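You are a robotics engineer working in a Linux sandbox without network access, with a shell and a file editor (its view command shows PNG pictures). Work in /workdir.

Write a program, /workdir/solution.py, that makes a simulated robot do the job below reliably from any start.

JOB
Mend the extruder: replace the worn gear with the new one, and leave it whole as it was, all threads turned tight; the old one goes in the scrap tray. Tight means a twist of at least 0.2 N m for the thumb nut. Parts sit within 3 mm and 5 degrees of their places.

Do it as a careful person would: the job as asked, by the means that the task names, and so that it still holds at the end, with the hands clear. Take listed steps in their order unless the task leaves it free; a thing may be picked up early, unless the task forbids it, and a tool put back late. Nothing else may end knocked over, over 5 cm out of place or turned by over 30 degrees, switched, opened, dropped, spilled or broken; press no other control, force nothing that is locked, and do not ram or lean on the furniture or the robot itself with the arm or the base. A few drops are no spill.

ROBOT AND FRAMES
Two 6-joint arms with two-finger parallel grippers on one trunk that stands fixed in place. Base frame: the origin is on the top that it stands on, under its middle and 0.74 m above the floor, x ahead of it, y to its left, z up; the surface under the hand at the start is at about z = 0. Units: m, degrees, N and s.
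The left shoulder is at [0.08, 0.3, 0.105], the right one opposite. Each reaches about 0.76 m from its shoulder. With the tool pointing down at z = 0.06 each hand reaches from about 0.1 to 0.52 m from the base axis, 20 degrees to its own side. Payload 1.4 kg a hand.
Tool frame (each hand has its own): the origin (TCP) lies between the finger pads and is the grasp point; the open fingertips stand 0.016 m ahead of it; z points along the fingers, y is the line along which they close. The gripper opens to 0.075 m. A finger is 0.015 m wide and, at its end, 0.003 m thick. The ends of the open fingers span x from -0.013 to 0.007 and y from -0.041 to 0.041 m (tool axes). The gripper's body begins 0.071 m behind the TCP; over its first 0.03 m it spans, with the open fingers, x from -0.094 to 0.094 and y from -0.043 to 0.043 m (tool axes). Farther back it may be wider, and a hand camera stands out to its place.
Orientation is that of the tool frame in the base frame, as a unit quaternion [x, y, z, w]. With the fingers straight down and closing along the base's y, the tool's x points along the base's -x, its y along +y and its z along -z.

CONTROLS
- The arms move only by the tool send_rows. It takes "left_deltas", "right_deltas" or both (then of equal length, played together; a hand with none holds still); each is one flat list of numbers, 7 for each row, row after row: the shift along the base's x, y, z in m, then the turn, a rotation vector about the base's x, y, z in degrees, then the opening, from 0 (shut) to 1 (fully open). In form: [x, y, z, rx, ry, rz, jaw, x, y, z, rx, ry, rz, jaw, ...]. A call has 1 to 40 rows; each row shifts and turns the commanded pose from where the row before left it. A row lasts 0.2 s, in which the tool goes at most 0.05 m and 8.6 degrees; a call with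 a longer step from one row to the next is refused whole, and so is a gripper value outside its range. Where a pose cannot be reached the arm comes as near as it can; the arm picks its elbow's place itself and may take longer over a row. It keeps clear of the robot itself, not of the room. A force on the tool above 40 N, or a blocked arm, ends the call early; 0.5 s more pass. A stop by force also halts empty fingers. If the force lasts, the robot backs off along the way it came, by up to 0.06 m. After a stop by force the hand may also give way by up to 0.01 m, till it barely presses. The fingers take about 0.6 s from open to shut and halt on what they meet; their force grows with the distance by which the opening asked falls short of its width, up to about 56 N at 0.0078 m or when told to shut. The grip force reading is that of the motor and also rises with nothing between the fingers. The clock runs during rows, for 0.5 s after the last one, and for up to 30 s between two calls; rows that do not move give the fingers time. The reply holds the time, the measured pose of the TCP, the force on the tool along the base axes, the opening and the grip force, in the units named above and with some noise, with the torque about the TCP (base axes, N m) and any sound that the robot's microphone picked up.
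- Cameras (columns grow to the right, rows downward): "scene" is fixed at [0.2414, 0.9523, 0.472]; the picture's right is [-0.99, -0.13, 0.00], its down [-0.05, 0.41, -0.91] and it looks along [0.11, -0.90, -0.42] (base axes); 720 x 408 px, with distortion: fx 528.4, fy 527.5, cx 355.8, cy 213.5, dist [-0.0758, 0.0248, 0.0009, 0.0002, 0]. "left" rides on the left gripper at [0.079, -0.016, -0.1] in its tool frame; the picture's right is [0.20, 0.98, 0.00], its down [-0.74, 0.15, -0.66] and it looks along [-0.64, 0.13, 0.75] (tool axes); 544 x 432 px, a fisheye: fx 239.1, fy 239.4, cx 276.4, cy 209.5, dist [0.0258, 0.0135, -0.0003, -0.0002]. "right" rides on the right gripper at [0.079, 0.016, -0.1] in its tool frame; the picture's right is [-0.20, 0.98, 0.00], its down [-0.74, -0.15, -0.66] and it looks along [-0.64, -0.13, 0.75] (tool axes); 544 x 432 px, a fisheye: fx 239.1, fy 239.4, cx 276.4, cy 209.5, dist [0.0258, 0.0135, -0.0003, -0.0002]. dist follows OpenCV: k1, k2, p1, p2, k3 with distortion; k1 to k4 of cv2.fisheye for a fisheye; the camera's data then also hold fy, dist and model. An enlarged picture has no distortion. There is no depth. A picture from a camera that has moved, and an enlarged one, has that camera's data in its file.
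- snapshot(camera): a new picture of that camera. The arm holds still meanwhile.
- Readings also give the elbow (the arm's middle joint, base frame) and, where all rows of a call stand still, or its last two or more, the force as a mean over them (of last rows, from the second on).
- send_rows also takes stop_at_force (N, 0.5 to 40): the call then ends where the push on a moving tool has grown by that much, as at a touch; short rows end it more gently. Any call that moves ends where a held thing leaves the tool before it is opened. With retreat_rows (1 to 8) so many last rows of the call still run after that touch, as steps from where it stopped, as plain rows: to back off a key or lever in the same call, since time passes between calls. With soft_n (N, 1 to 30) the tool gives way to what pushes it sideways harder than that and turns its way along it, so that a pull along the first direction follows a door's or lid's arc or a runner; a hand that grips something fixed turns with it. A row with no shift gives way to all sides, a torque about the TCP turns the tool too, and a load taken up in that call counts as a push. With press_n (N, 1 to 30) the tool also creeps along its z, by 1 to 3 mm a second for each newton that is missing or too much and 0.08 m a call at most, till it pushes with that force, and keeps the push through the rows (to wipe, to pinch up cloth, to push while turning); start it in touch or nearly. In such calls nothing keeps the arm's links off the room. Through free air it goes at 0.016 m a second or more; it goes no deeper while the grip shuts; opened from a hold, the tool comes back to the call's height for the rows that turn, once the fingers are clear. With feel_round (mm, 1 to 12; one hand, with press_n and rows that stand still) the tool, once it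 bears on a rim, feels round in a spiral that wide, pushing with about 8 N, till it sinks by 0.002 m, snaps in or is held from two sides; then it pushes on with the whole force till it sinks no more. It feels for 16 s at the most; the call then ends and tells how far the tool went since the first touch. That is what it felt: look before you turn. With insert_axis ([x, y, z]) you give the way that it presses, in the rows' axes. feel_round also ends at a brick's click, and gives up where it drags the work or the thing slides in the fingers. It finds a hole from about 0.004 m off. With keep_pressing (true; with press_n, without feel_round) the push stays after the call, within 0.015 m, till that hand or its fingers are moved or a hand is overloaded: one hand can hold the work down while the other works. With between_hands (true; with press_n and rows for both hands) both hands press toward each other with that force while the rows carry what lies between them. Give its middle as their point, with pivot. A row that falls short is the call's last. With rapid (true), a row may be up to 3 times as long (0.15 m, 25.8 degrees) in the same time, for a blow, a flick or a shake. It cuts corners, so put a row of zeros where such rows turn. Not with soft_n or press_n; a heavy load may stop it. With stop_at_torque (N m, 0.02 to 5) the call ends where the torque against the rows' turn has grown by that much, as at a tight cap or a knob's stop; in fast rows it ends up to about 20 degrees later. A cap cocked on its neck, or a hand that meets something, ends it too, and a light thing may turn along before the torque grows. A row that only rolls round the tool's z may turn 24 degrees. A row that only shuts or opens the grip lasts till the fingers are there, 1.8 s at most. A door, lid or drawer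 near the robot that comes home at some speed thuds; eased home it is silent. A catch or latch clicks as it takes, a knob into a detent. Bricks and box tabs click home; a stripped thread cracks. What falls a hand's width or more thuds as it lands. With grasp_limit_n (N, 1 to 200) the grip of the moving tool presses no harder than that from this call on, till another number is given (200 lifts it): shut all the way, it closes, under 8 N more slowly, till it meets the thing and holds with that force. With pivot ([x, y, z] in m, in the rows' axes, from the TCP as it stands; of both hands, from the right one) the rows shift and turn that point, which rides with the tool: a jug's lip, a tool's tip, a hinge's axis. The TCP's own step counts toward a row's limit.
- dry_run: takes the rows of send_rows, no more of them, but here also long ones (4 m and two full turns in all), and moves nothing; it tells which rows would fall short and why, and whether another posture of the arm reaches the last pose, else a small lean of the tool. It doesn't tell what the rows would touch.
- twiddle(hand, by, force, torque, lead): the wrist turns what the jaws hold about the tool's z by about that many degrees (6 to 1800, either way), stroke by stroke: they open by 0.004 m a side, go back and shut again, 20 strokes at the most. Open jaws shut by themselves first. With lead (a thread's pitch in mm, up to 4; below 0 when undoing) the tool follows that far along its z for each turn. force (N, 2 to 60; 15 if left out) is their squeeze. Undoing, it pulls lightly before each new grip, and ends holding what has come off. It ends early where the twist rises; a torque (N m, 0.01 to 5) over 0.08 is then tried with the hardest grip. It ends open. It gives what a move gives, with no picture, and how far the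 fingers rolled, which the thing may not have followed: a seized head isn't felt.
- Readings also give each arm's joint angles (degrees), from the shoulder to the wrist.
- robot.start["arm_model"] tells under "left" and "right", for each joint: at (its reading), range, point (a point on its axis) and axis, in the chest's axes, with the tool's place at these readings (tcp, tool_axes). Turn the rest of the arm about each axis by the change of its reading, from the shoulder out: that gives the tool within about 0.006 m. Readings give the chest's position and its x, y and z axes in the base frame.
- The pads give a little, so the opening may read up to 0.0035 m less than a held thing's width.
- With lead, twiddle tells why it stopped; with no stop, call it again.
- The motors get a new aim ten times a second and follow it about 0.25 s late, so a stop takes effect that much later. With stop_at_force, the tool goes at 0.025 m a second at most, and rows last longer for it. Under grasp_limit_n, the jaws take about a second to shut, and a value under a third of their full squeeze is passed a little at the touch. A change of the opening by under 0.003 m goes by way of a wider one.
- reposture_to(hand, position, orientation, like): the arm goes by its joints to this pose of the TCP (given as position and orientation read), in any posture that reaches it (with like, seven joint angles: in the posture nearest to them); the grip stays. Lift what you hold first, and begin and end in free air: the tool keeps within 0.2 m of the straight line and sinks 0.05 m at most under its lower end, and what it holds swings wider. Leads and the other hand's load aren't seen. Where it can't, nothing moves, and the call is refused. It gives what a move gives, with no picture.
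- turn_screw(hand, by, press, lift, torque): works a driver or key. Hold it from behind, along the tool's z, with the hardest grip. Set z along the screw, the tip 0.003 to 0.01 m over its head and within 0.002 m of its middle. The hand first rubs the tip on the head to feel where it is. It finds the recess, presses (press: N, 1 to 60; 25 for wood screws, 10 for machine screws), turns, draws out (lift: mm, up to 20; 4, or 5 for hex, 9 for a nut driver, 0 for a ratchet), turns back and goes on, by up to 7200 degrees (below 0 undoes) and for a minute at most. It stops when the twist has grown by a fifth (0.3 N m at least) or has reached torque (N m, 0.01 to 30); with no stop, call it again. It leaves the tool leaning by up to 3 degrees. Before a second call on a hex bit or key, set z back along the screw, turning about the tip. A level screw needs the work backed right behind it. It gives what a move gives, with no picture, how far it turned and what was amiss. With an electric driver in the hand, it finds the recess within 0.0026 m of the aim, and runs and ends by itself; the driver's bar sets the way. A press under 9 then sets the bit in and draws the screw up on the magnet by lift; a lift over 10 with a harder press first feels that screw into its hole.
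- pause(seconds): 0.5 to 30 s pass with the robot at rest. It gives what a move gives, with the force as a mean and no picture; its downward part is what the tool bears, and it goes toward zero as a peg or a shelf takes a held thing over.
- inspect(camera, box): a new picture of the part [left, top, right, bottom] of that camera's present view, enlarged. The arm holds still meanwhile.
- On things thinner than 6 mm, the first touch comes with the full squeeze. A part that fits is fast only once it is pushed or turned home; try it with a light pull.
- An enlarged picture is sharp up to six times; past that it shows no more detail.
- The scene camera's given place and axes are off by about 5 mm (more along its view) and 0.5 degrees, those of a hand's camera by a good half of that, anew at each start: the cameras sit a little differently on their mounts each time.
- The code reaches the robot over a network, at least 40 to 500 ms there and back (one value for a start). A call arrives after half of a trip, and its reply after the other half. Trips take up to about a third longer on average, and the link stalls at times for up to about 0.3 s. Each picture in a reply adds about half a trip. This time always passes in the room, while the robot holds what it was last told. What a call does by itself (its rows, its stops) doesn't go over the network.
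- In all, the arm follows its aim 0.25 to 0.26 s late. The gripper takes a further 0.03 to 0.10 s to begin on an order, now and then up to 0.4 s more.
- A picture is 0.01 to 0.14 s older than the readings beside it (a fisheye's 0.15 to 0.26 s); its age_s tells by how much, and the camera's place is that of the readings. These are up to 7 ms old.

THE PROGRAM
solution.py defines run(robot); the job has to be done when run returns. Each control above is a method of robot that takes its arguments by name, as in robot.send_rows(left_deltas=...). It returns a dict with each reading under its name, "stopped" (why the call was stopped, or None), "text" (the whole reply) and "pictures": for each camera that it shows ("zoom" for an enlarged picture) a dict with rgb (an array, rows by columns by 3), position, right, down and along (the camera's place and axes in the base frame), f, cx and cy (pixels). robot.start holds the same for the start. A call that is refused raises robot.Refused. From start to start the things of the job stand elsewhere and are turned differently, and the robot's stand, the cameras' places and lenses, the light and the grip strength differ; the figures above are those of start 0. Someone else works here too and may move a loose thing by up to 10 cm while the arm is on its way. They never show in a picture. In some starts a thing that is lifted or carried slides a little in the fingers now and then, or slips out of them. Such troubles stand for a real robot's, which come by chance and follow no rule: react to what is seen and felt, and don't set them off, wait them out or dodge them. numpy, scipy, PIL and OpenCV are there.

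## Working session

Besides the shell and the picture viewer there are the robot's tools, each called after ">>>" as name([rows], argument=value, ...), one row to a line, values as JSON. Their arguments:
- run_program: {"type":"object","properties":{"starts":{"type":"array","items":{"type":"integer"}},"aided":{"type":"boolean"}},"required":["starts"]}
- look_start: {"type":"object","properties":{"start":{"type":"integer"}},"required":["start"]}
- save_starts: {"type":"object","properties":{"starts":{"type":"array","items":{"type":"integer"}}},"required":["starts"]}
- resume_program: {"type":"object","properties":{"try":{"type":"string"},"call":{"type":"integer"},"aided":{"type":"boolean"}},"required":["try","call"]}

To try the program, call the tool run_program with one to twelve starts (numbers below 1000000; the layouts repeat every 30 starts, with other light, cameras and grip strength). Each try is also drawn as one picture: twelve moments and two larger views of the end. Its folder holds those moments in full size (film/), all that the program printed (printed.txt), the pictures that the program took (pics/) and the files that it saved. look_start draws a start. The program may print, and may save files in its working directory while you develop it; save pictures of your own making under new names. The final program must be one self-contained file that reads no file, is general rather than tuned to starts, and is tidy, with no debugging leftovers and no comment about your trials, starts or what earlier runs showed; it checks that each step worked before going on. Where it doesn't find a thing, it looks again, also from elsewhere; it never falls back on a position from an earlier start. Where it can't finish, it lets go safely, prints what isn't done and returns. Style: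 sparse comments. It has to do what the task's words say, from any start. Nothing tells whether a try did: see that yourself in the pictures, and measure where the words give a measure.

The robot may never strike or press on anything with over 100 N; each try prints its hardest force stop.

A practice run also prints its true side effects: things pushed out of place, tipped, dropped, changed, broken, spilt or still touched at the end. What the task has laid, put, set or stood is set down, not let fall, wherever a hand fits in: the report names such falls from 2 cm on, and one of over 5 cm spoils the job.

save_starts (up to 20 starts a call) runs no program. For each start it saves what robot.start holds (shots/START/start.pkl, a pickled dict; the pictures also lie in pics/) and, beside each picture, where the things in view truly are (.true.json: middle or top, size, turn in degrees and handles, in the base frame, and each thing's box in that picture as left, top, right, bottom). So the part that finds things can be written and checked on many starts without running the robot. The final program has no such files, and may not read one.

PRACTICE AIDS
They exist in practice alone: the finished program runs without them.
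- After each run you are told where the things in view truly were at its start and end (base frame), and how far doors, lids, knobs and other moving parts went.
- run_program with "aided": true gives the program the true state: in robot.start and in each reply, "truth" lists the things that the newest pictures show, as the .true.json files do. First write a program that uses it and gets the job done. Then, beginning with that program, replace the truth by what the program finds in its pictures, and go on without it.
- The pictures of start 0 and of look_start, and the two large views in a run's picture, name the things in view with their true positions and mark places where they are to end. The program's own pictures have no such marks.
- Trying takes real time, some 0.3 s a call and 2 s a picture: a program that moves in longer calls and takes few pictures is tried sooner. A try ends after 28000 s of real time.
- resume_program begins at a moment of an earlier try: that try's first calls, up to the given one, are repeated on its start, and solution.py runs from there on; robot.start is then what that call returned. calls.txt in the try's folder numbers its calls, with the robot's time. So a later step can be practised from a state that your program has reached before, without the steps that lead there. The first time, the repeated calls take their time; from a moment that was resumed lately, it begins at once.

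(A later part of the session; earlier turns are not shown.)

>>> run_program(starts=[6,16,23,2,3,7,8,10,11,13,14,15], aided=true)

```text
start 6: the program ran to its end; ended at 1122 s after 443 calls; force stops 0; side effects: none; picture: runs/017_start6/film.png
truly, at the start (base frame, m): new gear middle [0.133, 0.009, 0.011], turned 132.0 degrees; extruder cover middle [0.283, 0.071, 0.066], turned -135.0 degrees; thumb nut middle [0.311, 0.099, 0.079], turned -135.0 degrees; thumb nut middle [0.255, 0.042, 0.079], turned -135.0 degrees; worn gear middle [0.291, 0.079, 0.049], turned -135.0 degrees; scrap tray top [0.388, 0.144, 0.004], turned 101.0 degrees; scrap tray middle [0.388, 0.144, 0.015], turned 101.0 degrees; filament reel middle [0.219, -0.502, 0.033], turned -135.0 degrees; leaflet middle [0.608, -0.105, 0.133], turned -142.0 degrees
truly, at the end (base frame, m): idler bearing middle [0.273, 0.061, 0.049], turned -135.0 degrees; new gear middle [0.292, 0.079, 0.049], turned 68.0 degrees; extruder cover middle [0.283, 0.07, 0.066], turned -135.0 degrees; thumb nut middle [0.311, 0.099, 0.079], turned 57.0 degrees; thumb nut middle [0.255, 0.042, 0.079], turned 46.0 degrees; worn gear middle [0.389, 0.143, 0.015], turned -72.0 degrees; scrap tray top [0.388, 0.144, 0.004], turned 101.0 degrees; scrap tray middle [0.388, 0.144, 0.015], turned 101.0 degrees; filament reel middle [0.219, -0.502, 0.033], turned -135.0 degrees; leaflet middle [0.608, -0.105, 0.133], turned -142.0 degrees
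Trying again: the arm was stopped (test drop of the new gear).
Trying again: the cover is not where it was.
Trying again: the arm was stopped (test drop of the cover).
The extruder is mended.

start 16: the program ran to its end; ended at 1006 s after 414 calls; force stops 0; side effects: none; picture: runs/017_start16/film.png
truly, at the start (base frame, m): new gear middle [0.319, -0.281, 0.011], turned 125.0 degrees; extruder cover middle [0.424, -0.212, 0.066], turned -45.0 degrees; thumb nut middle [0.396, -0.184, 0.079], turned -45.0 degrees; thumb nut middle [0.453, -0.24, 0.079], turned -45.0 degrees; scrap tray top [0.29, -0.035, 0.004], turned -45.0 degrees; filament reel middle [0.361, 0.361, 0.033], turned -45.0 degrees; scrap tray middle [0.29, -0.035, 0.015], turned -45.0 degrees; leaflet middle [0.682, -0.078, 0.133], turned -55.0 degrees
truly, at the end (base frame, m): extruder cover middle [0.424, -0.213, 0.066], turned -45.0 degrees; thumb nut middle [0.396, -0.184, 0.079], turned 140.0 degrees; thumb nut middle [0.453, -0.24, 0.079], turned 127.0 degrees; worn gear middle [0.291, -0.034, 0.015], turned 136.0 degrees; scrap tray top [0.29, -0.035, 0.004], turned -45.0 degrees; filament reel middle [0.361, 0.361, 0.033], turned -45.0 degrees; scrap tray middle [0.29, -0.035, 0.015], turned -45.0 degrees; leaflet middle [0.682, -0.078, 0.133], turned -55.0 degrees
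Trying again: the arm was stopped (test drop of the new gear).
Trying again: the arm was stopped (test drop of the new gear).
Trying again: the arm was stopped (test drop of the cover).
The extruder is mended.

start 23: the program ran to its end; ended at 808 s after 353 calls; force stops 0; side effects: none; picture: runs/017_start23/film.png
truly, at the start (base frame, m): new gear middle [0.194, 0.09, 0.011], turned -88.0 degrees; extruder cover middle [0.354, 0.141, 0.066], turned -135.0 degrees; thumb nut middle [0.382, 0.17, 0.079], turned -135.0 degrees; thumb nut middle [0.325, 0.113, 0.079], turned -135.0 degrees; worn gear middle [0.362, 0.15, 0.049], turned -135.0 degrees; scrap tray top [0.442, 0.227, 0.004], turned -44.0 degrees; scrap tray middle [0.442, 0.227, 0.015], turned -44.0 degrees; filament reel middle [0.29, -0.431, 0.033], turned -135.0 degrees; leaflet middle [0.525, -0.024, 0.133], turned -119.0 degrees
truly, at the end (base frame, m): extruder cover middle [0.354, 0.141, 0.066], turned -135.0 degrees; thumb nut middle [0.382, 0.17, 0.079], turned 41.0 degrees; thumb nut middle [0.325, 0.113, 0.079], turned 38.0 degrees; worn gear middle [0.444, 0.227, 0.015], turned -45.0 degrees; scrap tray top [0.442, 0.227, 0.004], turned -44.0 degrees; scrap tray middle [0.442, 0.227, 0.015], turned -44.0 degrees; filament reel middle [0.29, -0.431, 0.033], turned -135.0 degrees; leaflet middle [0.525, -0.024, 0.133], turned -119.0 degrees
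The extruder is mended.

start 2: the program ran to its end; ended at 1404 s after 483 calls; force stops 0; side effects: none; picture: runs/017_start2/film.png
truly, at the start (base frame, m): new gear middle [0.177, 0.179, 0.011], turned -135.0 degrees; extruder cover middle [0.283, 0.071, 0.066], turned -135.0 degrees; thumb nut middle [0.311, 0.099, 0.079], turned -135.0 degrees; thumb nut middle [0.255, 0.042, 0.079], turned -135.0 degrees; worn gear middle [0.291, 0.079, 0.049], turned -135.0 degrees; scrap tray top [0.375, 0.033, 0.004], turned -118.0 degrees; filament reel middle [0.219, -0.502, 0.033], turned -135.0 degrees; leaflet middle [0.546, -0.058, 0.133], turned -136.0 degrees; scrap tray middle [0.375, 0.033, 0.015], turned -118.0 degrees
truly, at the end (base frame, m): new gear middle [0.291, 0.079, 0.049], turned 157.0 degrees; extruder cover middle [0.283, 0.071, 0.066], turned -135.0 degrees; thumb nut middle [0.311, 0.099, 0.079], turned -147.0 degrees; thumb nut middle [0.255, 0.042, 0.079], turned 79.0 degrees; worn gear middle [0.375, 0.033, 0.015], turned -120.0 degrees; scrap tray top [0.376, 0.033, 0.004], turned -118.0 degrees; filament reel middle [0.219, -0.502, 0.033], turned -135.0 degrees; leaflet middle [0.546, -0.058, 0.133], turned -136.0 degrees; scrap tray middle [0.376, 0.033, 0.015], turned -118.0 degrees
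Trying again: the arm was stopped (test drop of the new gear).
Trying again: the arm was stopped (test drop of the first thumb nut).
Trying again: the arm was stopped (test drop of the second thumb nut).
The extruder is mended.

start 3: the program ran to its end; ended at 897 s after 385 calls; force stops 0; side effects: none; picture: runs/017_start3/film.png
truly, at the start (base frame, m): new gear middle [0.424, 0.227, 0.011], turned 143.0 degrees; extruder cover middle [0.354, 0.141, 0.066], turned -135.0 degrees; thumb nut middle [0.382, 0.17, 0.079], turned -135.0 degrees; thumb nut middle [0.325, 0.113, 0.079], turned -135.0 degrees; worn gear middle [0.362, 0.15, 0.049], turned -135.0 degrees; scrap tray top [0.53, 0.276, 0.004], turned -135.0 degrees; scrap tray middle [0.53, 0.276, 0.015], turned -135.0 degrees; filament reel middle [0.29, -0.431, 0.033], turned -135.0 degrees; leaflet middle [0.636, 0.017, 0.133], turned -134.0 degrees
truly, at the end (base frame, m): extruder cover middle [0.354, 0.141, 0.066], turned -135.0 degrees; thumb nut middle [0.382, 0.17, 0.079], turned -1.0 degrees; thumb nut middle [0.325, 0.113, 0.079], turned 37.0 degrees; worn gear middle [0.536, 0.274, 0.015], turned 180.0 degrees; scrap tray top [0.531, 0.276, 0.004], turned -135.0 degrees; scrap tray middle [0.531, 0.276, 0.015], turned -135.0 degrees; filament reel middle [0.29, -0.431, 0.033], turned -135.0 degrees; leaflet middle [0.636, 0.017, 0.133], turned -134.0 degrees
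Trying again: the arm was stopped (test drop of the second thumb nut).
Trying again: the arm was stopped (test drop of the second thumb nut).
The extruder is mended.

start 7: the program ran to its end; ended at 1313 s after 455 calls; force stops 0; side effects: none; picture: runs/017_start7/film.png
truly, at the start (base frame, m): new gear middle [0.293, -0.038, 0.011], turned -149.0 degrees; extruder cover middle [0.354, 0.141, 0.066], turned -135.0 degrees; thumb nut middle [0.382, 0.17, 0.079], turned -135.0 degrees; thumb nut middle [0.325, 0.113, 0.079], turned -135.0 degrees; worn gear middle [0.362, 0.15, 0.049], turned -135.0 degrees; scrap tray top [0.53, 0.276, 0.004], turned -135.0 degrees; scrap tray middle [0.53, 0.276, 0.015], turned -135.0 degrees; filament reel middle [0.29, -0.431, 0.033], turned -135.0 degrees; leaflet middle [0.573, -0.059, 0.133], turned -139.0 degrees
truly, at the end (base frame, m): new gear middle [0.362, 0.15, 0.049], turned 133.0 degrees; extruder cover middle [0.354, 0.142, 0.066], turned -135.0 degrees; thumb nut middle [0.382, 0.17, 0.079], turned 40.0 degrees; thumb nut middle [0.325, 0.113, 0.079], turned 105.0 degrees; scrap tray middle [0.531, 0.276, 0.015], turned -135.0 degrees; filament reel middle [0.29, -0.431, 0.033], turned -135.0 degrees; leaflet middle [0.573, -0.059, 0.133], turned -139.0 degrees
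Trying again: the arm was stopped (test drop of the first thumb nut).
Trying again: the arm was stopped (test drop of the first thumb nut).
Trying again: the arm was stopped (test drop of the first thumb nut).
The extruder is mended.

start 8: the program ran to its end; ended at 906 s after 389 calls; force stops 0; side effects: none; picture: runs/017_start8/film.png
truly, at the start (base frame, m): idler bearing middle [0.25, 0.286, 0.049], turned -90.0 degrees; new gear middle [0.342, 0.137, 0.011], turned 104.0 degrees; extruder cover middle [0.25, 0.3, 0.066], turned -90.0 degrees; thumb nut middle [0.25, 0.34, 0.079], turned -90.0 degrees; thumb nut middle [0.25, 0.26, 0.079], turned -90.0 degrees; scrap tray top [0.211, 0.419, 0.004], turned -145.0 degrees; leaflet middle [0.585, 0.4, 0.133], turned -82.0 degrees; scrap tray middle [0.211, 0.419, 0.015], turned -145.0 degrees; filament reel middle [0.61, -0.15, 0.033], turned -90.0 degrees
truly, at the end (base frame, m): extruder cover middle [0.249, 0.3, 0.066], turned -90.0 degrees; thumb nut middle [0.25, 0.34, 0.079], turned 111.0 degrees; thumb nut middle [0.25, 0.26, 0.079], turned 102.0 degrees; worn gear middle [0.211, 0.418, 0.015], turned 30.0 degrees; scrap tray top [0.211, 0.419, 0.004], turned -145.0 degrees; leaflet middle [0.585, 0.4, 0.133], turned -82.0 degrees; scrap tray middle [0.211, 0.419, 0.015], turned -145.0 degrees; filament reel middle [0.61, -0.15, 0.033], turned -90.0 degrees
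Trying again: the arm was stopped (test drop of the cover).
Trying again: the arm was stopped (test drop of the second thumb nut).
The extruder is mended.

start 10: the program ran to its end; ended at 1264 s after 463 calls; force stops 0; side effects: none; picture: runs/017_start10/film.png
truly, at the start (base frame, m): new gear middle [0.237, -0.208, 0.011], turned -164.0 degrees; extruder cover middle [0.424, -0.212, 0.066], turned -45.0 degrees; thumb nut middle [0.396, -0.184, 0.079], turned -45.0 degrees; thumb nut middle [0.453, -0.24, 0.079], turned -45.0 degrees; worn gear middle [0.416, -0.204, 0.049], turned -45.0 degrees; scrap tray top [0.29, -0.035, 0.004], turned -45.0 degrees; filament reel middle [0.361, 0.361, 0.033], turned -45.0 degrees; leaflet middle [0.532, 0.038, 0.133], turned -38.0 degrees; scrap tray middle [0.29, -0.035, 0.015], turned -45.0 degrees
truly, at the end (base frame, m): new gear middle [0.416, -0.204, 0.049], turned 136.0 degrees; extruder cover middle [0.424, -0.212, 0.066], turned -45.0 degrees; thumb nut middle [0.396, -0.184, 0.079], turned 134.0 degrees; thumb nut middle [0.453, -0.24, 0.079], turned 158.0 degrees; worn gear middle [0.29, -0.034, 0.015], turned 135.0 degrees; scrap tray top [0.29, -0.035, 0.004], turned -45.0 degrees; filament reel middle [0.361, 0.361, 0.033], turned -45.0 degrees; leaflet middle [0.532, 0.038, 0.133], turned -38.0 degrees; scrap tray middle [0.29, -0.035, 0.015], turned -45.0 degrees
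Trying again: the arm was stopped (test drop of the first thumb nut).
Trying again: the arm was stopped (test drop of the first thumb nut).
Trying again: the arm was stopped (test drop of the second thumb nut).
The extruder is mended.

start 11: the program ran to its end; ended at 805 s after 347 calls; force stops 0; side effects: none; picture: runs/017_start11/film.png
truly, at the start (base frame, m): new gear middle [0.277, 0.08, 0.011], turned 106.0 degrees; extruder cover middle [0.318, 0.177, 0.066], turned -135.0 degrees; thumb nut middle [0.346, 0.205, 0.079], turned -135.0 degrees; thumb nut middle [0.29, 0.148, 0.079], turned -135.0 degrees; scrap tray top [0.495, 0.311, 0.004], turned -135.0 degrees; filament reel middle [0.255, -0.396, 0.033], turned -135.0 degrees; scrap tray middle [0.495, 0.311, 0.015], turned -135.0 degrees; leaflet middle [0.616, 0.005, 0.133], turned -134.0 degrees
truly, at the end (base frame, m): extruder cover middle [0.318, 0.176, 0.066], turned -135.0 degrees; thumb nut middle [0.346, 0.205, 0.079], turned 47.0 degrees; thumb nut middle [0.29, 0.148, 0.079], turned 47.0 degrees; worn gear middle [0.496, 0.307, 0.015], turned 29.0 degrees; scrap tray top [0.495, 0.311, 0.004], turned -135.0 degrees; filament reel middle [0.255, -0.396, 0.033], turned -135.0 degrees; scrap tray middle [0.495, 0.311, 0.015], turned -135.0 degrees; leaflet middle [0.616, 0.005, 0.133], turned -134.0 degrees
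The extruder is mended.

start 13: the program ran to its end; ended at 1206 s after 456 calls; force stops 0; side effects: none; picture: runs/017_start13/film.png
truly, at the start (base frame, m): idler bearing middle [0.273, 0.061, 0.049], turned -135.0 degrees; new gear middle [0.274, 0.17, 0.011], turned -16.0 degrees; extruder cover middle [0.283, 0.071, 0.066], turned -135.0 degrees; thumb nut middle [0.311, 0.099, 0.079], turned -135.0 degrees; thumb nut middle [0.255, 0.042, 0.079], turned -135.0 degrees; worn gear middle [0.291, 0.079, 0.049], turned -135.0 degrees; scrap tray top [0.46, 0.205, 0.004], turned -135.0 degrees; scrap tray middle [0.46, 0.205, 0.015], turned -135.0 degrees; leaflet middle [0.491, -0.155, 0.133], turned -117.0 degrees; filament reel middle [0.219, -0.502, 0.033], turned -135.0 degrees
truly, at the end (base frame, m): idler bearing middle [0.273, 0.061, 0.049], turned -135.0 degrees; new gear middle [0.292, 0.079, 0.049], turned -167.0 degrees; extruder cover middle [0.283, 0.07, 0.066], turned -135.0 degrees; thumb nut middle [0.311, 0.099, 0.079], turned 115.0 degrees; thumb nut middle [0.255, 0.042, 0.079], turned 180.0 degrees; worn gear middle [0.459, 0.203, 0.015], turned 45.0 degrees; scrap tray top [0.46, 0.205, 0.004], turned -135.0 degrees; scrap tray middle [0.46, 0.205, 0.015], turned -135.0 degrees; leaflet middle [0.491, -0.155, 0.133], turned -117.0 degrees; filament reel middle [0.219, -0.502, 0.033], turned -135.0 degrees
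Trying again: the first thumb nut is not where it was.
Trying again: the arm was stopped (test drop of the second thumb nut).
Trying again: the fingers missed the second thumb nut.
Trying again: the arm was stopped (test drop of the second thumb nut).
The extruder is mended.

start 14: the program ran to its end; ended at 898 s after 367 calls; force stops 0; side effects: none; picture: runs/017_start14/film.png
truly, at the start (base frame, m): idler bearing middle [0.379, 0.167, 0.049], turned -135.0 degrees; new gear middle [0.24, 0.116, 0.011], turned -137.0 degrees; extruder cover middle [0.389, 0.177, 0.066], turned -135.0 degrees; thumb nut middle [0.417, 0.205, 0.079], turned -135.0 degrees; thumb nut middle [0.361, 0.148, 0.079], turned -135.0 degrees; worn gear middle [0.397, 0.185, 0.049], turned -135.0 degrees; scrap tray top [0.566, 0.311, 0.004], turned -135.0 degrees; filament reel middle [0.325, -0.396, 0.033], turned -135.0 degrees; scrap tray middle [0.566, 0.311, 0.015], turned -135.0 degrees; leaflet middle [0.576, -0.054, 0.133], turned -151.0 degrees
truly, at the end (base frame, m): idler bearing middle [0.379, 0.167, 0.049], turned -135.0 degrees; new gear middle [0.398, 0.185, 0.049], turned 129.0 degrees; extruder cover middle [0.389, 0.176, 0.066], turned -135.0 degrees; thumb nut middle [0.417, 0.205, 0.079], turned -164.0 degrees; thumb nut middle [0.361, 0.148, 0.079], turned 38.0 degrees; worn gear middle [0.568, 0.311, 0.015], turned -180.0 degrees; scrap tray top [0.566, 0.311, 0.004], turned -135.0 degrees; filament reel middle [0.325, -0.396, 0.033], turned -135.0 degrees; scrap tray middle [0.566, 0.311, 0.015], turned -135.0 degrees; leaflet middle [0.576, -0.054, 0.133], turned -151.0 degrees
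Trying again: the arm was stopped (test drop of the new gear).
The extruder is mended.

start 15: the program ran to its end; ended at 662 s after 227 calls; force stops 0; side effects: none; picture: runs/017_start15/film.png
truly, at the start (base frame, m): new gear middle [0.276, 0.012, 0.011], turned -88.0 degrees; extruder cover middle [0.354, 0.141, 0.066], turned -135.0 degrees; thumb nut middle [0.382, 0.17, 0.079], turned -135.0 degrees; thumb nut middle [0.325, 0.113, 0.079], turned -135.0 degrees; worn gear middle [0.362, 0.15, 0.049], turned -135.0 degrees; scrap tray top [0.53, 0.276, 0.004], turned -135.0 degrees; scrap tray middle [0.53, 0.276, 0.015], turned -135.0 degrees; filament reel middle [0.29, -0.431, 0.033], turned -135.0 degrees; leaflet middle [0.537, -0.044, 0.133], turned -138.0 degrees
truly, at the end (base frame, m): idler bearing middle [0.344, 0.132, 0.049], turned -135.0 degrees; new gear middle [0.479, 0.05, 0.012], turned -150.0 degrees; extruder cover middle [0.356, 0.337, 0.005], turned -165.0 degrees; thumb nut middle [0.237, 0.161, 0.008], turned -127.0 degrees; thumb nut middle [0.294, 0.22, 0.008], turned 55.0 degrees; worn gear middle [0.53, 0.271, 0.015], turned 60.0 degrees; scrap tray top [0.53, 0.276, 0.004], turned -135.0 degrees; scrap tray middle [0.53, 0.276, 0.015], turned -135.0 degrees; filament reel middle [0.29, -0.431, 0.033], turned -135.0 degrees; leaflet middle [0.537, -0.044, 0.133], turned -138.0 degrees
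Trying again: the arm was stopped (test drop of the new gear).
Trying again: there is no room to grasp the new gear.
Trying again: there is no room to grasp the new gear.
Trying again: there is no room to grasp the new gear.
Trying again: there is no room to grasp the new gear.
Trying again: there is no room to grasp the new gear.
Trying again: there is no room to grasp the new gear.
Giving up: there is no room to grasp the new gear. Not done: fit the new gear; fit the cover; screw the first thumb nut on tight; screw the second thumb nut on tight.
```

```bash
cd /workdir; grep -n -A40 DROP runs/017_start15/dev.txt | cut -c1-170 | head -70; for s in 2 7 10 13; do echo == $s; grep -E "DROP|TROUBLE|plan|truth" runs/017_start$s/dev.txt | sed -n '/DROP/,$p' | cut -c1-150 | grep -v False; done
```

```text
137:[184] DROP new gear [0.364 0.147 0.126]
138-[184] stopped: test drop of the new gear
139-[184] TROUBLE the arm was stopped (test drop of the new gear)
140-[186] sighting new gear [0.48, 0.052, 0.0] 0.49
141-[187] examine new gear 0.89 144 tone 0.81 tilt 90 [481.3, 47.6, 12.3] 0.45/73/8 0.89/144/90
142-[187] way 0 18 0.027 of 0.020
143-[189] examine new gear 0.91 144 tone 0.88 tilt 90 [482.2, 47.5, 12.1] 0.33/48/2 0.90/142/90 0.91/144/90
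144-[189]   truth new gear est-true [ 3.2 -2.5  0.1] tilt 89.5 90
145-[189] plan new gear tilt 90>0 False
146-[189] plan new gear tilt 90>0 False
147-[190] plan new gear tilt 90>12 False
148-[190] plan new gear tilt 90>12 False
149-[190] plan new gear tilt 90>28 False
150-[190] plan new gear tilt 90>28 False
151-[190] plan new gear tilt 90>90 False
152-[190] plan new gear tilt 90>90 False
153-[190] TROUBLE there is no room to grasp the new gear
154-[192] sighting new gear [0.48, 0.048, 0.0] 0.80
155-[193] examine new gear 0.90 142 tone 0.88 tilt 89 [482.2, 47.1, 11.8] 0.31/52/2 0.90/142/89
156-[193] way 0 7 0.028 of 0.020
157-[195] examine new gear 0.84 133 tone 0.86 tilt 89 [481.3, 46.4, 12.7] 0.34/57/1 0.84/133/91 0.84/133/89
158-[195]   truth new gear est-true [ 2.3 -3.6  0.7] tilt 89.5 90
159-[195] plan new gear tilt 91>0 False
160-[195] plan new gear tilt 91>0 False
161-[196] plan new gear tilt 91>13 False
162-[196] plan new gear tilt 91>13 False
163-[196] plan new gear tilt 91>29 False
164-[196] plan new gear tilt 91>29 False
165-[196] plan new gear tilt 91>91 False
166-[196] plan new gear tilt 91>91 False
167-[196] TROUBLE there is no room to grasp the new gear
168-[198] sighting new gear [0.48, 0.044, 0.0] 0.78
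169-[199] examine new gear 0.85 135 tone 0.86 tilt 89 [481.5, 46.5, 12.6] 0.33/48/1 0.85/135/89
170-[199] way 0 1 0.033 of 0.020
171-[201] examine new gear 0.85 134 tone 0.87 tilt 89 [481.5, 45.8, 12.4] 0.35/57/3 0.83/131/91 0.85/134/89
172-[201]   truth new gear est-true [ 2.5 -4.2  0.4] tilt 89.4 90
173-[201] plan new gear tilt 91>0 False
174-[201] plan new gear tilt 91>0 False
175-[202] plan new gear tilt 91>13 False
176-[202] plan new gear tilt 91>13 False
177-[202] plan new gear tilt 91>29 False
== 2
[184] DROP new gear [0.218 0.147 0.096]
[184] TROUBLE the arm was stopped (test drop of the new gear)
[190]   truth new gear est-true [ -2.8 -11.5  -1.3] tilt 0.5 0
[190] plan new gear tilt 0>0 lean 0>0 w 0.025 [ 0.  0. 13.] 2.82 1.58
[193]   truth new gear est-true [ -3.  -12.   -1.1] tilt 0.5 0
[220]   truth new gear est-true [ -2.2 -11.7  -0.3] tilt 0.2 0
[220] plan cover tilt 0>0 lean 0>0 w 0.044 [ 0.  0. 13.] 2.83 1.96
[223]   truth cover est-true [ -1.4 -10.2   1.4] tilt 0.3 0
[250]   truth cover est-true [ -2.2 -11.7   0.6] tilt 0.4 0
[250] plan first thumb nut tilt 0>0 lean 0>0 w 0.027 [ 0.  0. 11.] 2.78 1.25
[253]   truth first thumb nut est-true [ -2.6 -12.1   0. ] tilt 0.2 0
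[261] DROP first thumb nut [0.242 0.031 0.114]
[261] TROUBLE the arm was stopped (test drop of the first thumb nut)
[267]   truth first thumb nut est-true [ -4.1 -12.8  -0.1] tilt 0.5 0
[267] plan first thumb nut tilt 0>0 lean 0>0 w 0.027 [ 0.  0. 11.] 1.86 1.25
[270]   truth first thumb nut est-true [ -2.9 -12.4  -0.4] tilt 0.0 0
[323]   truth first thumb nut est-true [ -4.2 -12.4   0.3] tilt 0.5 0
[323] plan second thumb nut tilt 1>0 lean 1>0 w 0.027 [ 0.  0. 11.] 2.82 1.24
[326]   truth second thumb nut est-true [ -3.3 -12.6   0.3] tilt 0.4 0
[334] DROP second thumb nut [0.308 0.084 0.11 ]
[334] TROUBLE the arm was stopped (test drop of the second thumb nut)
[400]   truth second thumb nut est-true [  0.1 -14.2   5.2] tilt 90.1 90
[401] plan second thumb nut tilt 90>12 lean 47>33 w 0.027 [ 9. -2. 11.] 1.15 1.63
[404]   truth second thumb nut est-true [ -0.2 -11.3   5. ] tilt 90.0 90
[423]   truth second thumb nut est-true [ -1.9 -11.7   1.9] tilt 0.2 0
[423] plan second thumb nut tilt 0>0 lean 0>0 w 0.027 [ 0.  0. 11.] 2.87 1.24
[426]   truth second thumb nut est-true [ -2.3 -11.1   1.4] tilt 0.2 0
[481]   truth second thumb nut est-true [ -2.6 -10.5  -0.7] tilt 0.3 0
== 7
[251] DROP first thumb nut [0.288 0.18  0.111]
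[251] TROUBLE the arm was stopped (test drop of the first thumb nut)
[257]   truth first thumb nut est-true [-6.6  2.2  0.8] tilt 0.4 0
[257] plan first thumb nut tilt 0>0 lean 0>0 w 0.027 [ 0.  0. 11.] 2.76 1.2
[260]   truth first thumb nut est-true [-6.2  2.8  1.2] tilt 0.4 0
[268] DROP first thumb nut [0.299 0.16  0.114]
[268] TROUBLE the arm was stopped (test drop of the first thumb nut)
[274]   truth first thumb nut est-true [-5.8  4.8  1.5] tilt 0.5 0
[274] plan first thumb nut tilt 0>0 lean 0>0 w 0.027 [ 0.  0. 11.] 2.55 1.2
[277]   truth first thumb nut est-true [-5.7  4.8  1.4] tilt 0.4 0
[285] DROP first thumb nut [0.321 0.116 0.111]
[285] TROUBLE the arm was stopped (test drop of the first thumb nut)
[291]   truth first thumb nut est-true [-6.4  2.7 -0. ] tilt 179.6 180
[292] plan first thumb nut tilt 180>102 lean 45>33 w 0.027 [ 10.  -0. -11.] 1.61 2.0
[295]   truth first thumb nut est-true [-3.8  2.2  3.6] tilt 179.7 180
[314]   truth first thumb nut est-true [-7.3  1.9  0.4] tilt 91.0 90
[315] plan first thumb nut tilt 91>29 lean 16>46 w 0.027 [11. -0.  3.] 1.9 1.9
[318]   truth first thumb nut est-true [-8.4  1.3  1.5] tilt 90.9 90
[339]   truth first thumb nut est-true [-6.8  2.2  0.9] tilt 0.9 0
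[339] plan first thumb nut tilt 1>0 lean 1>0 w 0.027 [ 0.  0. 11.] 2.82 1.2
[342]   truth first thumb nut est-true [-6.8  2.2  0.7] tilt 0.9 0
[396]   truth first thumb nut est-true [-5.2  1.8 -0.5] tilt 0.6 0
[396] plan second thumb nut tilt 0>0 lean 0>0 w 0.027 [ 0.  0. 11.] 2.85 1.1
[399]   truth second thumb nut est-true [-4.8  5.1  0.6] tilt 0.3 0
[453]   truth second thumb nut est-true [-5.   2.8 -0.1] tilt 0.3 0
== 10
[250] DROP first thumb nut [ 0.455 -0.244  0.113]
[250] TROUBLE the arm was stopped (test drop of the first thumb nut)
[265]   truth first thumb nut est-true [ 1.8 -4.3 -0.2] tilt 179.7 180
[266] plan first thumb nut tilt 180>102 lean 45>33 w 0.027 [ 10.  -0. -11.] 2.03 2.03
[269]   truth first thumb nut est-true [ 1.8 -3.8 -0.7] tilt 179.4 180
[288]   truth first thumb nut est-true [ 1.5 -4.9 -1.1] tilt 89.7 90
[289] plan first thumb nut tilt 90>12 lean 45>33 w 0.027 [10.  0. 11.] 1.98 1.92
[292]   truth first thumb nut est-true [ 1.9 -4.7 -0.5] tilt 90.5 90
[312]   truth first thumb nut est-true [ 1.2 -4.2 -0.7] tilt 0.3 0
[312] plan first thumb nut tilt 0>0 lean 0>0 w 0.027 [ 0.  0. 11.] 2.87 1.25
[315]   truth first thumb nut est-true [ 1.  -3.9 -0.4] tilt 0.4 0
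[323] DROP first thumb nut [ 0.322 -0.306  0.114]
[323] TROUBLE the arm was stopped (test drop of the first thumb nut)
[329]   truth first thumb nut est-true [ 1.2 -4.7 -0.2] tilt 0.3 0
[329] plan first thumb nut tilt 0>0 lean 0>0 w 0.027 [ 0.  0. 11.] 2.87 1.25
[332]   truth first thumb nut est-true [ 0.7 -3.7 -0.5] tilt 0.5 0
[385]   truth first thumb nut est-true [ 2.7 -5.3  0.1] tilt 0.6 0
[385] plan second thumb nut tilt 0>0 lean 0>0 w 0.027 [ 0.  0. 11.] 2.87 1.31
[388]   truth second thumb nut est-true [ 2.2 -3.5 -1.2] tilt 0.4 0
[396] DROP second thumb nut [ 0.404 -0.325  0.11 ]
[396] TROUBLE the arm was stopped (test drop of the second thumb nut)
[402]   truth second thumb nut est-true [ 2.4 -3.3 -1.2] tilt 0.5 0
[402] plan second thumb nut tilt 0>0 lean 0>0 w 0.027 [ 0.  0. 11.] 2.86 1.31
[405]   truth second thumb nut est-true [ 2.4 -3.3 -1.3] tilt 0.5 0
[461]   truth second thumb nut est-true [ 2.9 -4.9 -0.8] tilt 0.5 0
== 13
[315] DROP second thumb nut [0.288 0.07  0.172]
[315] TROUBLE the arm was stopped (test drop of the second thumb nut)
[320]   truth second thumb nut est-true [0.5 1.4 2.7] tilt 179.5 180
[321] plan second thumb nut tilt 179>118 lean 30>38 w 0.027 [  7.   4. -16.] 1.29 1.85
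[324]   truth second thumb nut est-true [1.1 2.7 1.8] tilt 179.7 180
[327] TROUBLE the fingers missed the second thumb nut
[333]   truth second thumb nut est-true [2.1 0.8 2.8] tilt 179.4 180
[334] plan second thumb nut tilt 179>118 lean 45>38 w 0.027 [  7.  -7. -11.] 1.98 1.99
[337]   truth second thumb nut est-true [0.7 2.8 2.5] tilt 179.4 180
[356]   truth second thumb nut est-true [ 0.8  2.9 -0.1] tilt 90.1 90
[357] plan second thumb nut tilt 90>12 lean 30>48 w 0.027 [11. -0.  7.] 2.19 1.75
[360]   truth second thumb nut est-true [ 0.8  3.2 -0.2] tilt 90.3 90
[380]   truth second thumb nut est-true [0.2 3.7 0.4] tilt 0.2 0
[380] plan second thumb nut tilt 0>0 lean 0>0 w 0.027 [ 0.  0. 11.] 2.88 1.31
[383]   truth second thumb nut est-true [0.2 4.9 0.2] tilt 0.2 0
[391] DROP second thumb nut [0.313 0.141 0.111]
[391] TROUBLE the arm was stopped (test drop of the second thumb nut)
[397]   truth second thumb nut est-true [-0.   3.1  0.5] tilt 0.2 0
[397] plan second thumb nut tilt 0>0 lean 0>0 w 0.027 [ 0.  0. 11.] 2.83 1.31
[400]   truth second thumb nut est-true [-0.   3.9 -0. ] tilt 0.3 0
[454]   truth second thumb nut est-true [-0.9  1.6  0.4] tilt 0.5 0
```

View /workdir/runs/017_start15/film.png

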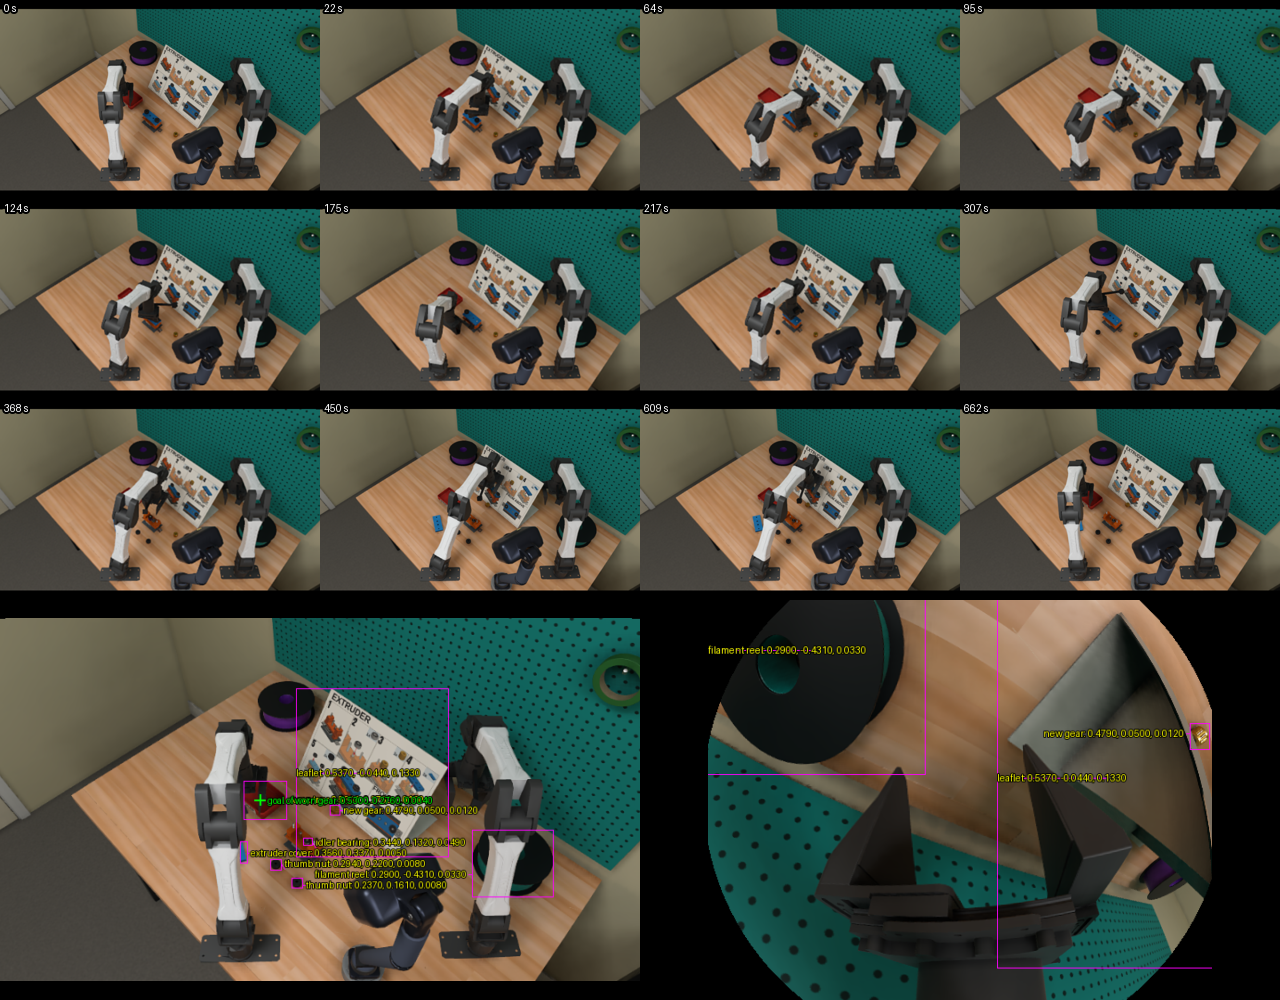

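```bash
cd /workdir && sed -n '/^\[334\] DROP/,/^\[40[01]\]  /p' runs/017_start2/dev.txt | cut -c1-150 | head -90; sed -n '/^\[315\] DROP/,/^\[333\]/p' runs/017_start13/dev.txt | cut -c1-170; grep -n "class Block" -A16 src/20_shapes.py
```

```text
[334] DROP second thumb nut [0.308 0.084 0.11 ]
[334] stopped: test drop of the second thumb nut
[334] TROUBLE the arm was stopped (test drop of the second thumb nut)
[337] sighting second thumb nut [0.369, 0.091, 0.0] 0.29
[338] examine second thumb nut 0.37 40 tone 0.98 tilt 89 [359.8, 85.3, 12.2] 0.23/26/2 0.33/36/85
[338] sighting second thumb nut [0.318, -0.012, 0.0] 0.25
[339] examine second thumb nut 0.38 65 tone 0.89 tilt 73 [314.1, -2.7, 15.5] 0.16/21/0 0.38/65/73
[339] sighting second thumb nut [0.281, 0.003, 0.0] 0.24
[340] examine second thumb nut 0.57 48 tone 0.97 tilt 98 [274.4, 13.7, 5.5] 0.19/21/1 0.53/51/104
[341] sighting second thumb nut [0.241, -0.03, 0.0] 0.25
[342] examine second thumb nut 0.41 54 tone 0.85 tilt 62 [241.5, -33.7, 12.8] 0.14/23/2 0.45/60/59
[342] sighting second thumb nut [0.311, 0.315, 0.0] 0.25
[343] examine second thumb nut 0.48 39 tone 0.99 tilt 98 [319.5, 311.4, 18.8] 0.21/17/3 0.48/39/98
[343] sighting second thumb nut [0.289, -0.001, 0.0] 0.24
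[344] examine second thumb nut 0.37 48 tone 0.82 tilt 59 [300.9, -1.3, 25.3] 0.22/16/1 0.31/36/67
[344] way 2 21 0.023 of 0.020
[346] sighting second thumb nut [0.351, 0.091, 0.0] 0.30
[347] examine second thumb nut 0.59 34 tone 0.49 tilt 61 [355.6, 83.7, 11.7] 0.31/29/1 0.54/35/66
[347] sighting second thumb nut [0.314, -0.015, 0.0] 0.30
[348] examine second thumb nut 1.00 31 tone 0.33 tilt 57 [313.1, -2.5, 4.0] 0.20/17/0 0.41/24/57
[348] sighting second thumb nut [0.329, 0.109, 0.004] 0.27
[349] examine second thumb nut 0.48 15 tone 0.51 tilt 108 [317.5, 101.0, 8.3] 0.32/26/3 0.47/20/108
[350] sighting second thumb nut [0.384, 0.08, 0.0] 0.40
[351] examine second thumb nut 0.40 33 tone 0.88 tilt 119 [381.6, 85.5, 16.0] 0.17/15/1 0.36/31/121
[351] sighting second thumb nut [0.336, 0.263, 0.0] 0.31
[352] examine second thumb nut 0.53 42 tone 0.99 tilt 99 [337.4, 260.8, 20.3] 0.17/15/3 0.53/42/99
[352] sighting second thumb nut [0.241, -0.03, 0.0] 0.27
[353] examine second thumb nut 0.42 56 tone 0.93 tilt 63 [238.7, -33.2, 18.2] 0.15/25/2 0.42/56/63
[353] way 0 14 0.020 of 0.020
[355] sighting second thumb nut [0.318, -0.012, 0.0] 0.31
[356] examine second thumb nut 0.58 72 tone 0.83 tilt 82 [314.2, 2.7, 19.8] 0.15/20/1 0.46/58/78
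[356] sighting second thumb nut [0.281, 0.007, 0.0] 0.29
[357] examine second thumb nut 0.69 67 tone 0.98 tilt 93 [274.3, 13.8, 14.8] 0.16/18/0 0.69/67/93
[357] way 0 5 0.034 of 0.020
[359] examine second thumb nut 0.93 37 tone 0.71 tilt 96 [268.7, 26.1, 17.2] 0.32/33/1 0.93/37/96 0.69/65/93
[360] sighting second thumb nut [0.318, 0.249, 0.0] 0.35
[361] examine second thumb nut 0.50 35 tone 0.99 tilt 102 [328.8, 245.6, 15.6] 0.22/21/5 0.41/35/99
[361] sighting second thumb nut [0.241, -0.03, 0.0] 0.27
[362] examine second thumb nut 0.41 49 tone 0.99 tilt 63 [237.7, -35.0, 20.4] 0.14/23/2 0.41/49/63
[362] sighting second thumb nut [0.296, 0.252, 0.0] 0.25
[363] examine second thumb nut 0.59 41 tone 0.99 tilt 122 [286.3, 259.0, 11.6] 0.20/17/2 0.59/40/122
[363] way 2 33 0.023 of 0.020
[365] sighting second thumb nut [0.256, 0.084, 0.0] 0.30
[366] examine second thumb nut 0.74 46 tone 0.45 tilt 84 [261.2, 75.7, 17.3] 0.22/10/1 0.70/42/84
[366] sighting second thumb nut [0.27, 0.098, 0.0] 0.26
[367] examine second thumb nut 0.80 47 tone 0.46 tilt 84 [272.5, 87.3, 14.3] 0.22/10/0 0.73/44/84
[367] sighting second thumb nut [0.285, 0.113, 0.0] 0.26
[368] examine second thumb nut 0.73 49 tone 0.55 tilt 84 [283.8, 98.7, 13.6] 0.19/20/1 0.72/48/84
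[369] sighting second thumb nut [0.241, -0.03, 0.0] 0.26
[370] examine second thumb nut 0.47 56 tone 0.96 tilt 63 [236.5, -32.6, 22.2] 0.14/23/0 0.47/56/63
[370] sighting second thumb nut [0.281, 0.289, 0.0] 0.25
[371] examine second thumb nut 0.51 28 tone 0.99 tilt 105 [287.3, 288.2, 17.6] 0.27/13/5 0.51/28/105
[371] sighting second thumb nut [0.289, -0.001, 0.0] 0.22
[372] examine second thumb nut 0.44 51 tone 0.99 tilt 66 [298.9, 2.0, 23.6] 0.23/15/2 0.37/43/66
[372] way 2 18 0.029 of 0.020
[374] sighting second thumb nut [0.384, 0.084, 0.0] 0.31
[375] examine second thumb nut 0.52 48 tone 0.85 tilt 109 [385.1, 83.7, 18.0] 0.10/10/1 0.52/48/109
[375] sighting second thumb nut [0.439, 0.054, 0.0] 0.30
[376] examine second thumb nut 0.55 42 tone 0.48 tilt 124 [443.9, 45.0, 13.4] 0.20/16/2 0.55/42/124
[376] sighting second thumb nut [0.402, 0.073, 0.0] 0.28
[377] examine second thumb nut 0.57 58 tone 0.87 tilt 71 [402.8, 73.5, 16.4] 0.21/27/0 0.57/58/71
[378] sighting second thumb nut [0.395, 0.172, 0.0] 0.36
[379] examine second thumb nut 0.47 34 tone 0.99 tilt 94 [403.0, 169.1, 16.4] 0.16/15/1 0.37/29/99
[379] sighting second thumb nut [0.362, 0.179, 0.0] 0.31
[380] examine second thumb nut 0.37 44 tone 0.99 tilt 117 [359.9, 177.2, 14.8] 0.14/18/2 0.36/42/117
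[380] sighting second thumb nut [0.344, 0.19, 0.0] 0.29
[381] examine second thumb nut 0.39 47 tone 0.99 tilt 120 [351.7, 182.7, 13.6] 0.18/16/1 0.39/46/120
[381] way 0 19 0.028 of 0.020
[383] sighting second thumb nut [0.226, 0.043, 0.004] 0.28
[384] examine second thumb nut 0.34 35 tone 0.64 tilt 64 [229.8, 38.7, 27.2] 0.18/21/2 0.34/35/64
[384] sighting second thumb nut [0.329, 0.098, 0.004] 0.26
[385] examine second thumb nut 0.36 33 tone 0.69 tilt 139 [312.7, 98.2, 15.3] 0.27/34/3 0.36/33/139
[385] sighting second thumb nut [0.428, 0.051, 0.0] 0.24
[386] examine second thumb nut 0.34 56 tone 0.60 tilt 52 [429.4, 45.8, 24.2] 0.23/31/1 0.35/42/43
[387] sighting second thumb nut [0.241, -0.03, 0.0] 0.25
[388] examine second thumb nut 0.47 56 tone 0.80 tilt 63 [240.6, -33.8, 14.6] 0.15/24/3 0.47/56/63
[388] sighting second thumb nut [0.289, -0.001, 0.0] 0.24
[389] examine second thumb nut 0.39 45 tone 0.97 tilt 66 [298.8, 3.7, 23.7] 0.18/23/3 0.32/38/66
[389] sighting second thumb nut [0.237, -0.012, 0.0] 0.18
[390] examine second thumb nut 0.29 38 tone 0.97 tilt 66 [234.3, -4.1, 12.4] 0.13/22/2 0.28/37/66
[390] way 0 14 0.015 of 0.014
[392] sighting second thumb nut [0.435, 0.054, 0.0] 0.37
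[393] examine second thumb nut 0.31 22 tone 0.47 tilt 123 [428.1, 58.1, 3.4] 0.18/20/1 0.29/22/127
[393] sighting second thumb nut [0.252, 0.01, 0.0] 0.34
[394] examine second thumb nut 0.45 38 tone 0.87 tilt 102 [253.1, 17.3, 7.7] 0.19/9/1 0.45/38/102
[394] sighting second thumb nut [0.296, 0.109, 0.004] 0.30
[395] examine second thumb nut 0.47 27 tone 0.45 tilt 49 [297.2, 98.2, 19.9] 0.23/18/5 0.47/27/49
[396] sighting second thumb nut [0.347, -0.114, 0.0] 0.19
[397] examine second thumb nut 0.38 46 tone 0.99 tilt 59 [347.9, -121.7, 13.7] 0.13/11/1 0.38/46/59
[397] sighting second thumb nut [0.622, 0.274, 0.0] 0.18
[315] DROP second thumb nut [0.288 0.07  0.172]
[315] stopped: test drop of the second thumb nut
[315] TROUBLE the arm was stopped (test drop of the second thumb nut)
[317] sighting second thumb nut [0.38, 0.043, 0.0] 0.42
[318] examine second thumb nut 0.83 153 tone 0.98 tilt 179 [378.7, 45.8, 8.5] 0.74/118/1 0.83/153/179
[318] way 2 19 0.036 of 0.020
[320] examine second thumb nut 0.83 152 tone 0.97 tilt 179 [377.5, 45.4, 10.7] 0.71/113/1 0.83/152/179 0.81/149/180
[320]   truth second thumb nut est-true [0.5 1.4 2.7] tilt 179.5 180
[320] strokes 0 18
[320] plan second thumb nut tilt 179>0 False
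[320] plan second thumb nut tilt 179>0 False
[321] plan second thumb nut tilt 179>102 False
[321] plan second thumb nut tilt 179>102 False
[321] plan second thumb nut tilt 179>118 False
[321] plan second thumb nut tilt 179>118 lean 30>38 w 0.027 [  7.   4. -16.] 1.29 1.85
[322] way 0 16 0.023 of 0.020
[324] examine second thumb nut 0.82 131 tone 0.88 tilt 180 [378.1, 46.7, 9.8]
[324] measure [0.58 1.30 -0.93 0.18 -0.01 0.00]
[324]   truth second thumb nut est-true [1.1 2.7 1.8] tilt 179.7 180
[325] steer [-0.06 0.16 1.40 -0.11 0.02 0.32] [-0.5 -0.5  1.6]
[327] gripped 0.0 [-0.73 -0.15 0.67 -0.15 -0.05 -0.20] [ 1.1 -1.1  0.5]
[327] TROUBLE the fingers missed the second thumb nut
[330] sighting second thumb nut [0.395, -0.008, 0.0] 0.39
[331] examine second thumb nut 0.80 128 tone 0.89 tilt 180 [403.0, -15.1, 10.1] 0.45/71/3 0.66/106/180
[331] way 0 20 0.016 of 0.015
[333] examine second thumb nut 0.87 158 tone 0.92 tilt 179 [403.1, -17.2, 10.8] 0.80/125/1 0.87/158/179 0.86/156/179
97:class Block:
98-    """A convex obstacle."""
99-
100-    def __init__(self, points, margin=0.0):
101-        self.faces, self.margin = ConvexHull(points).equations, margin
102-
103-    def distance(self, points):
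104-        return (points @ self.faces[:, :3].T + self.faces[:, 3]).max(-1) - self.margin
105-
106-
107-def prism(x, radius, z0, z1):
108-    return np.vstack([[x, 0, z] + radius * circle(12) for z in (z0, z1)])
109-
110-
111-def capsule(ends, radius):
112-    ball = radius * unit([c for c in itertools.product((-1, 0, 1), repeat=3) if any(c)])
113-    return np.vstack([end + ball for end in ends])
```

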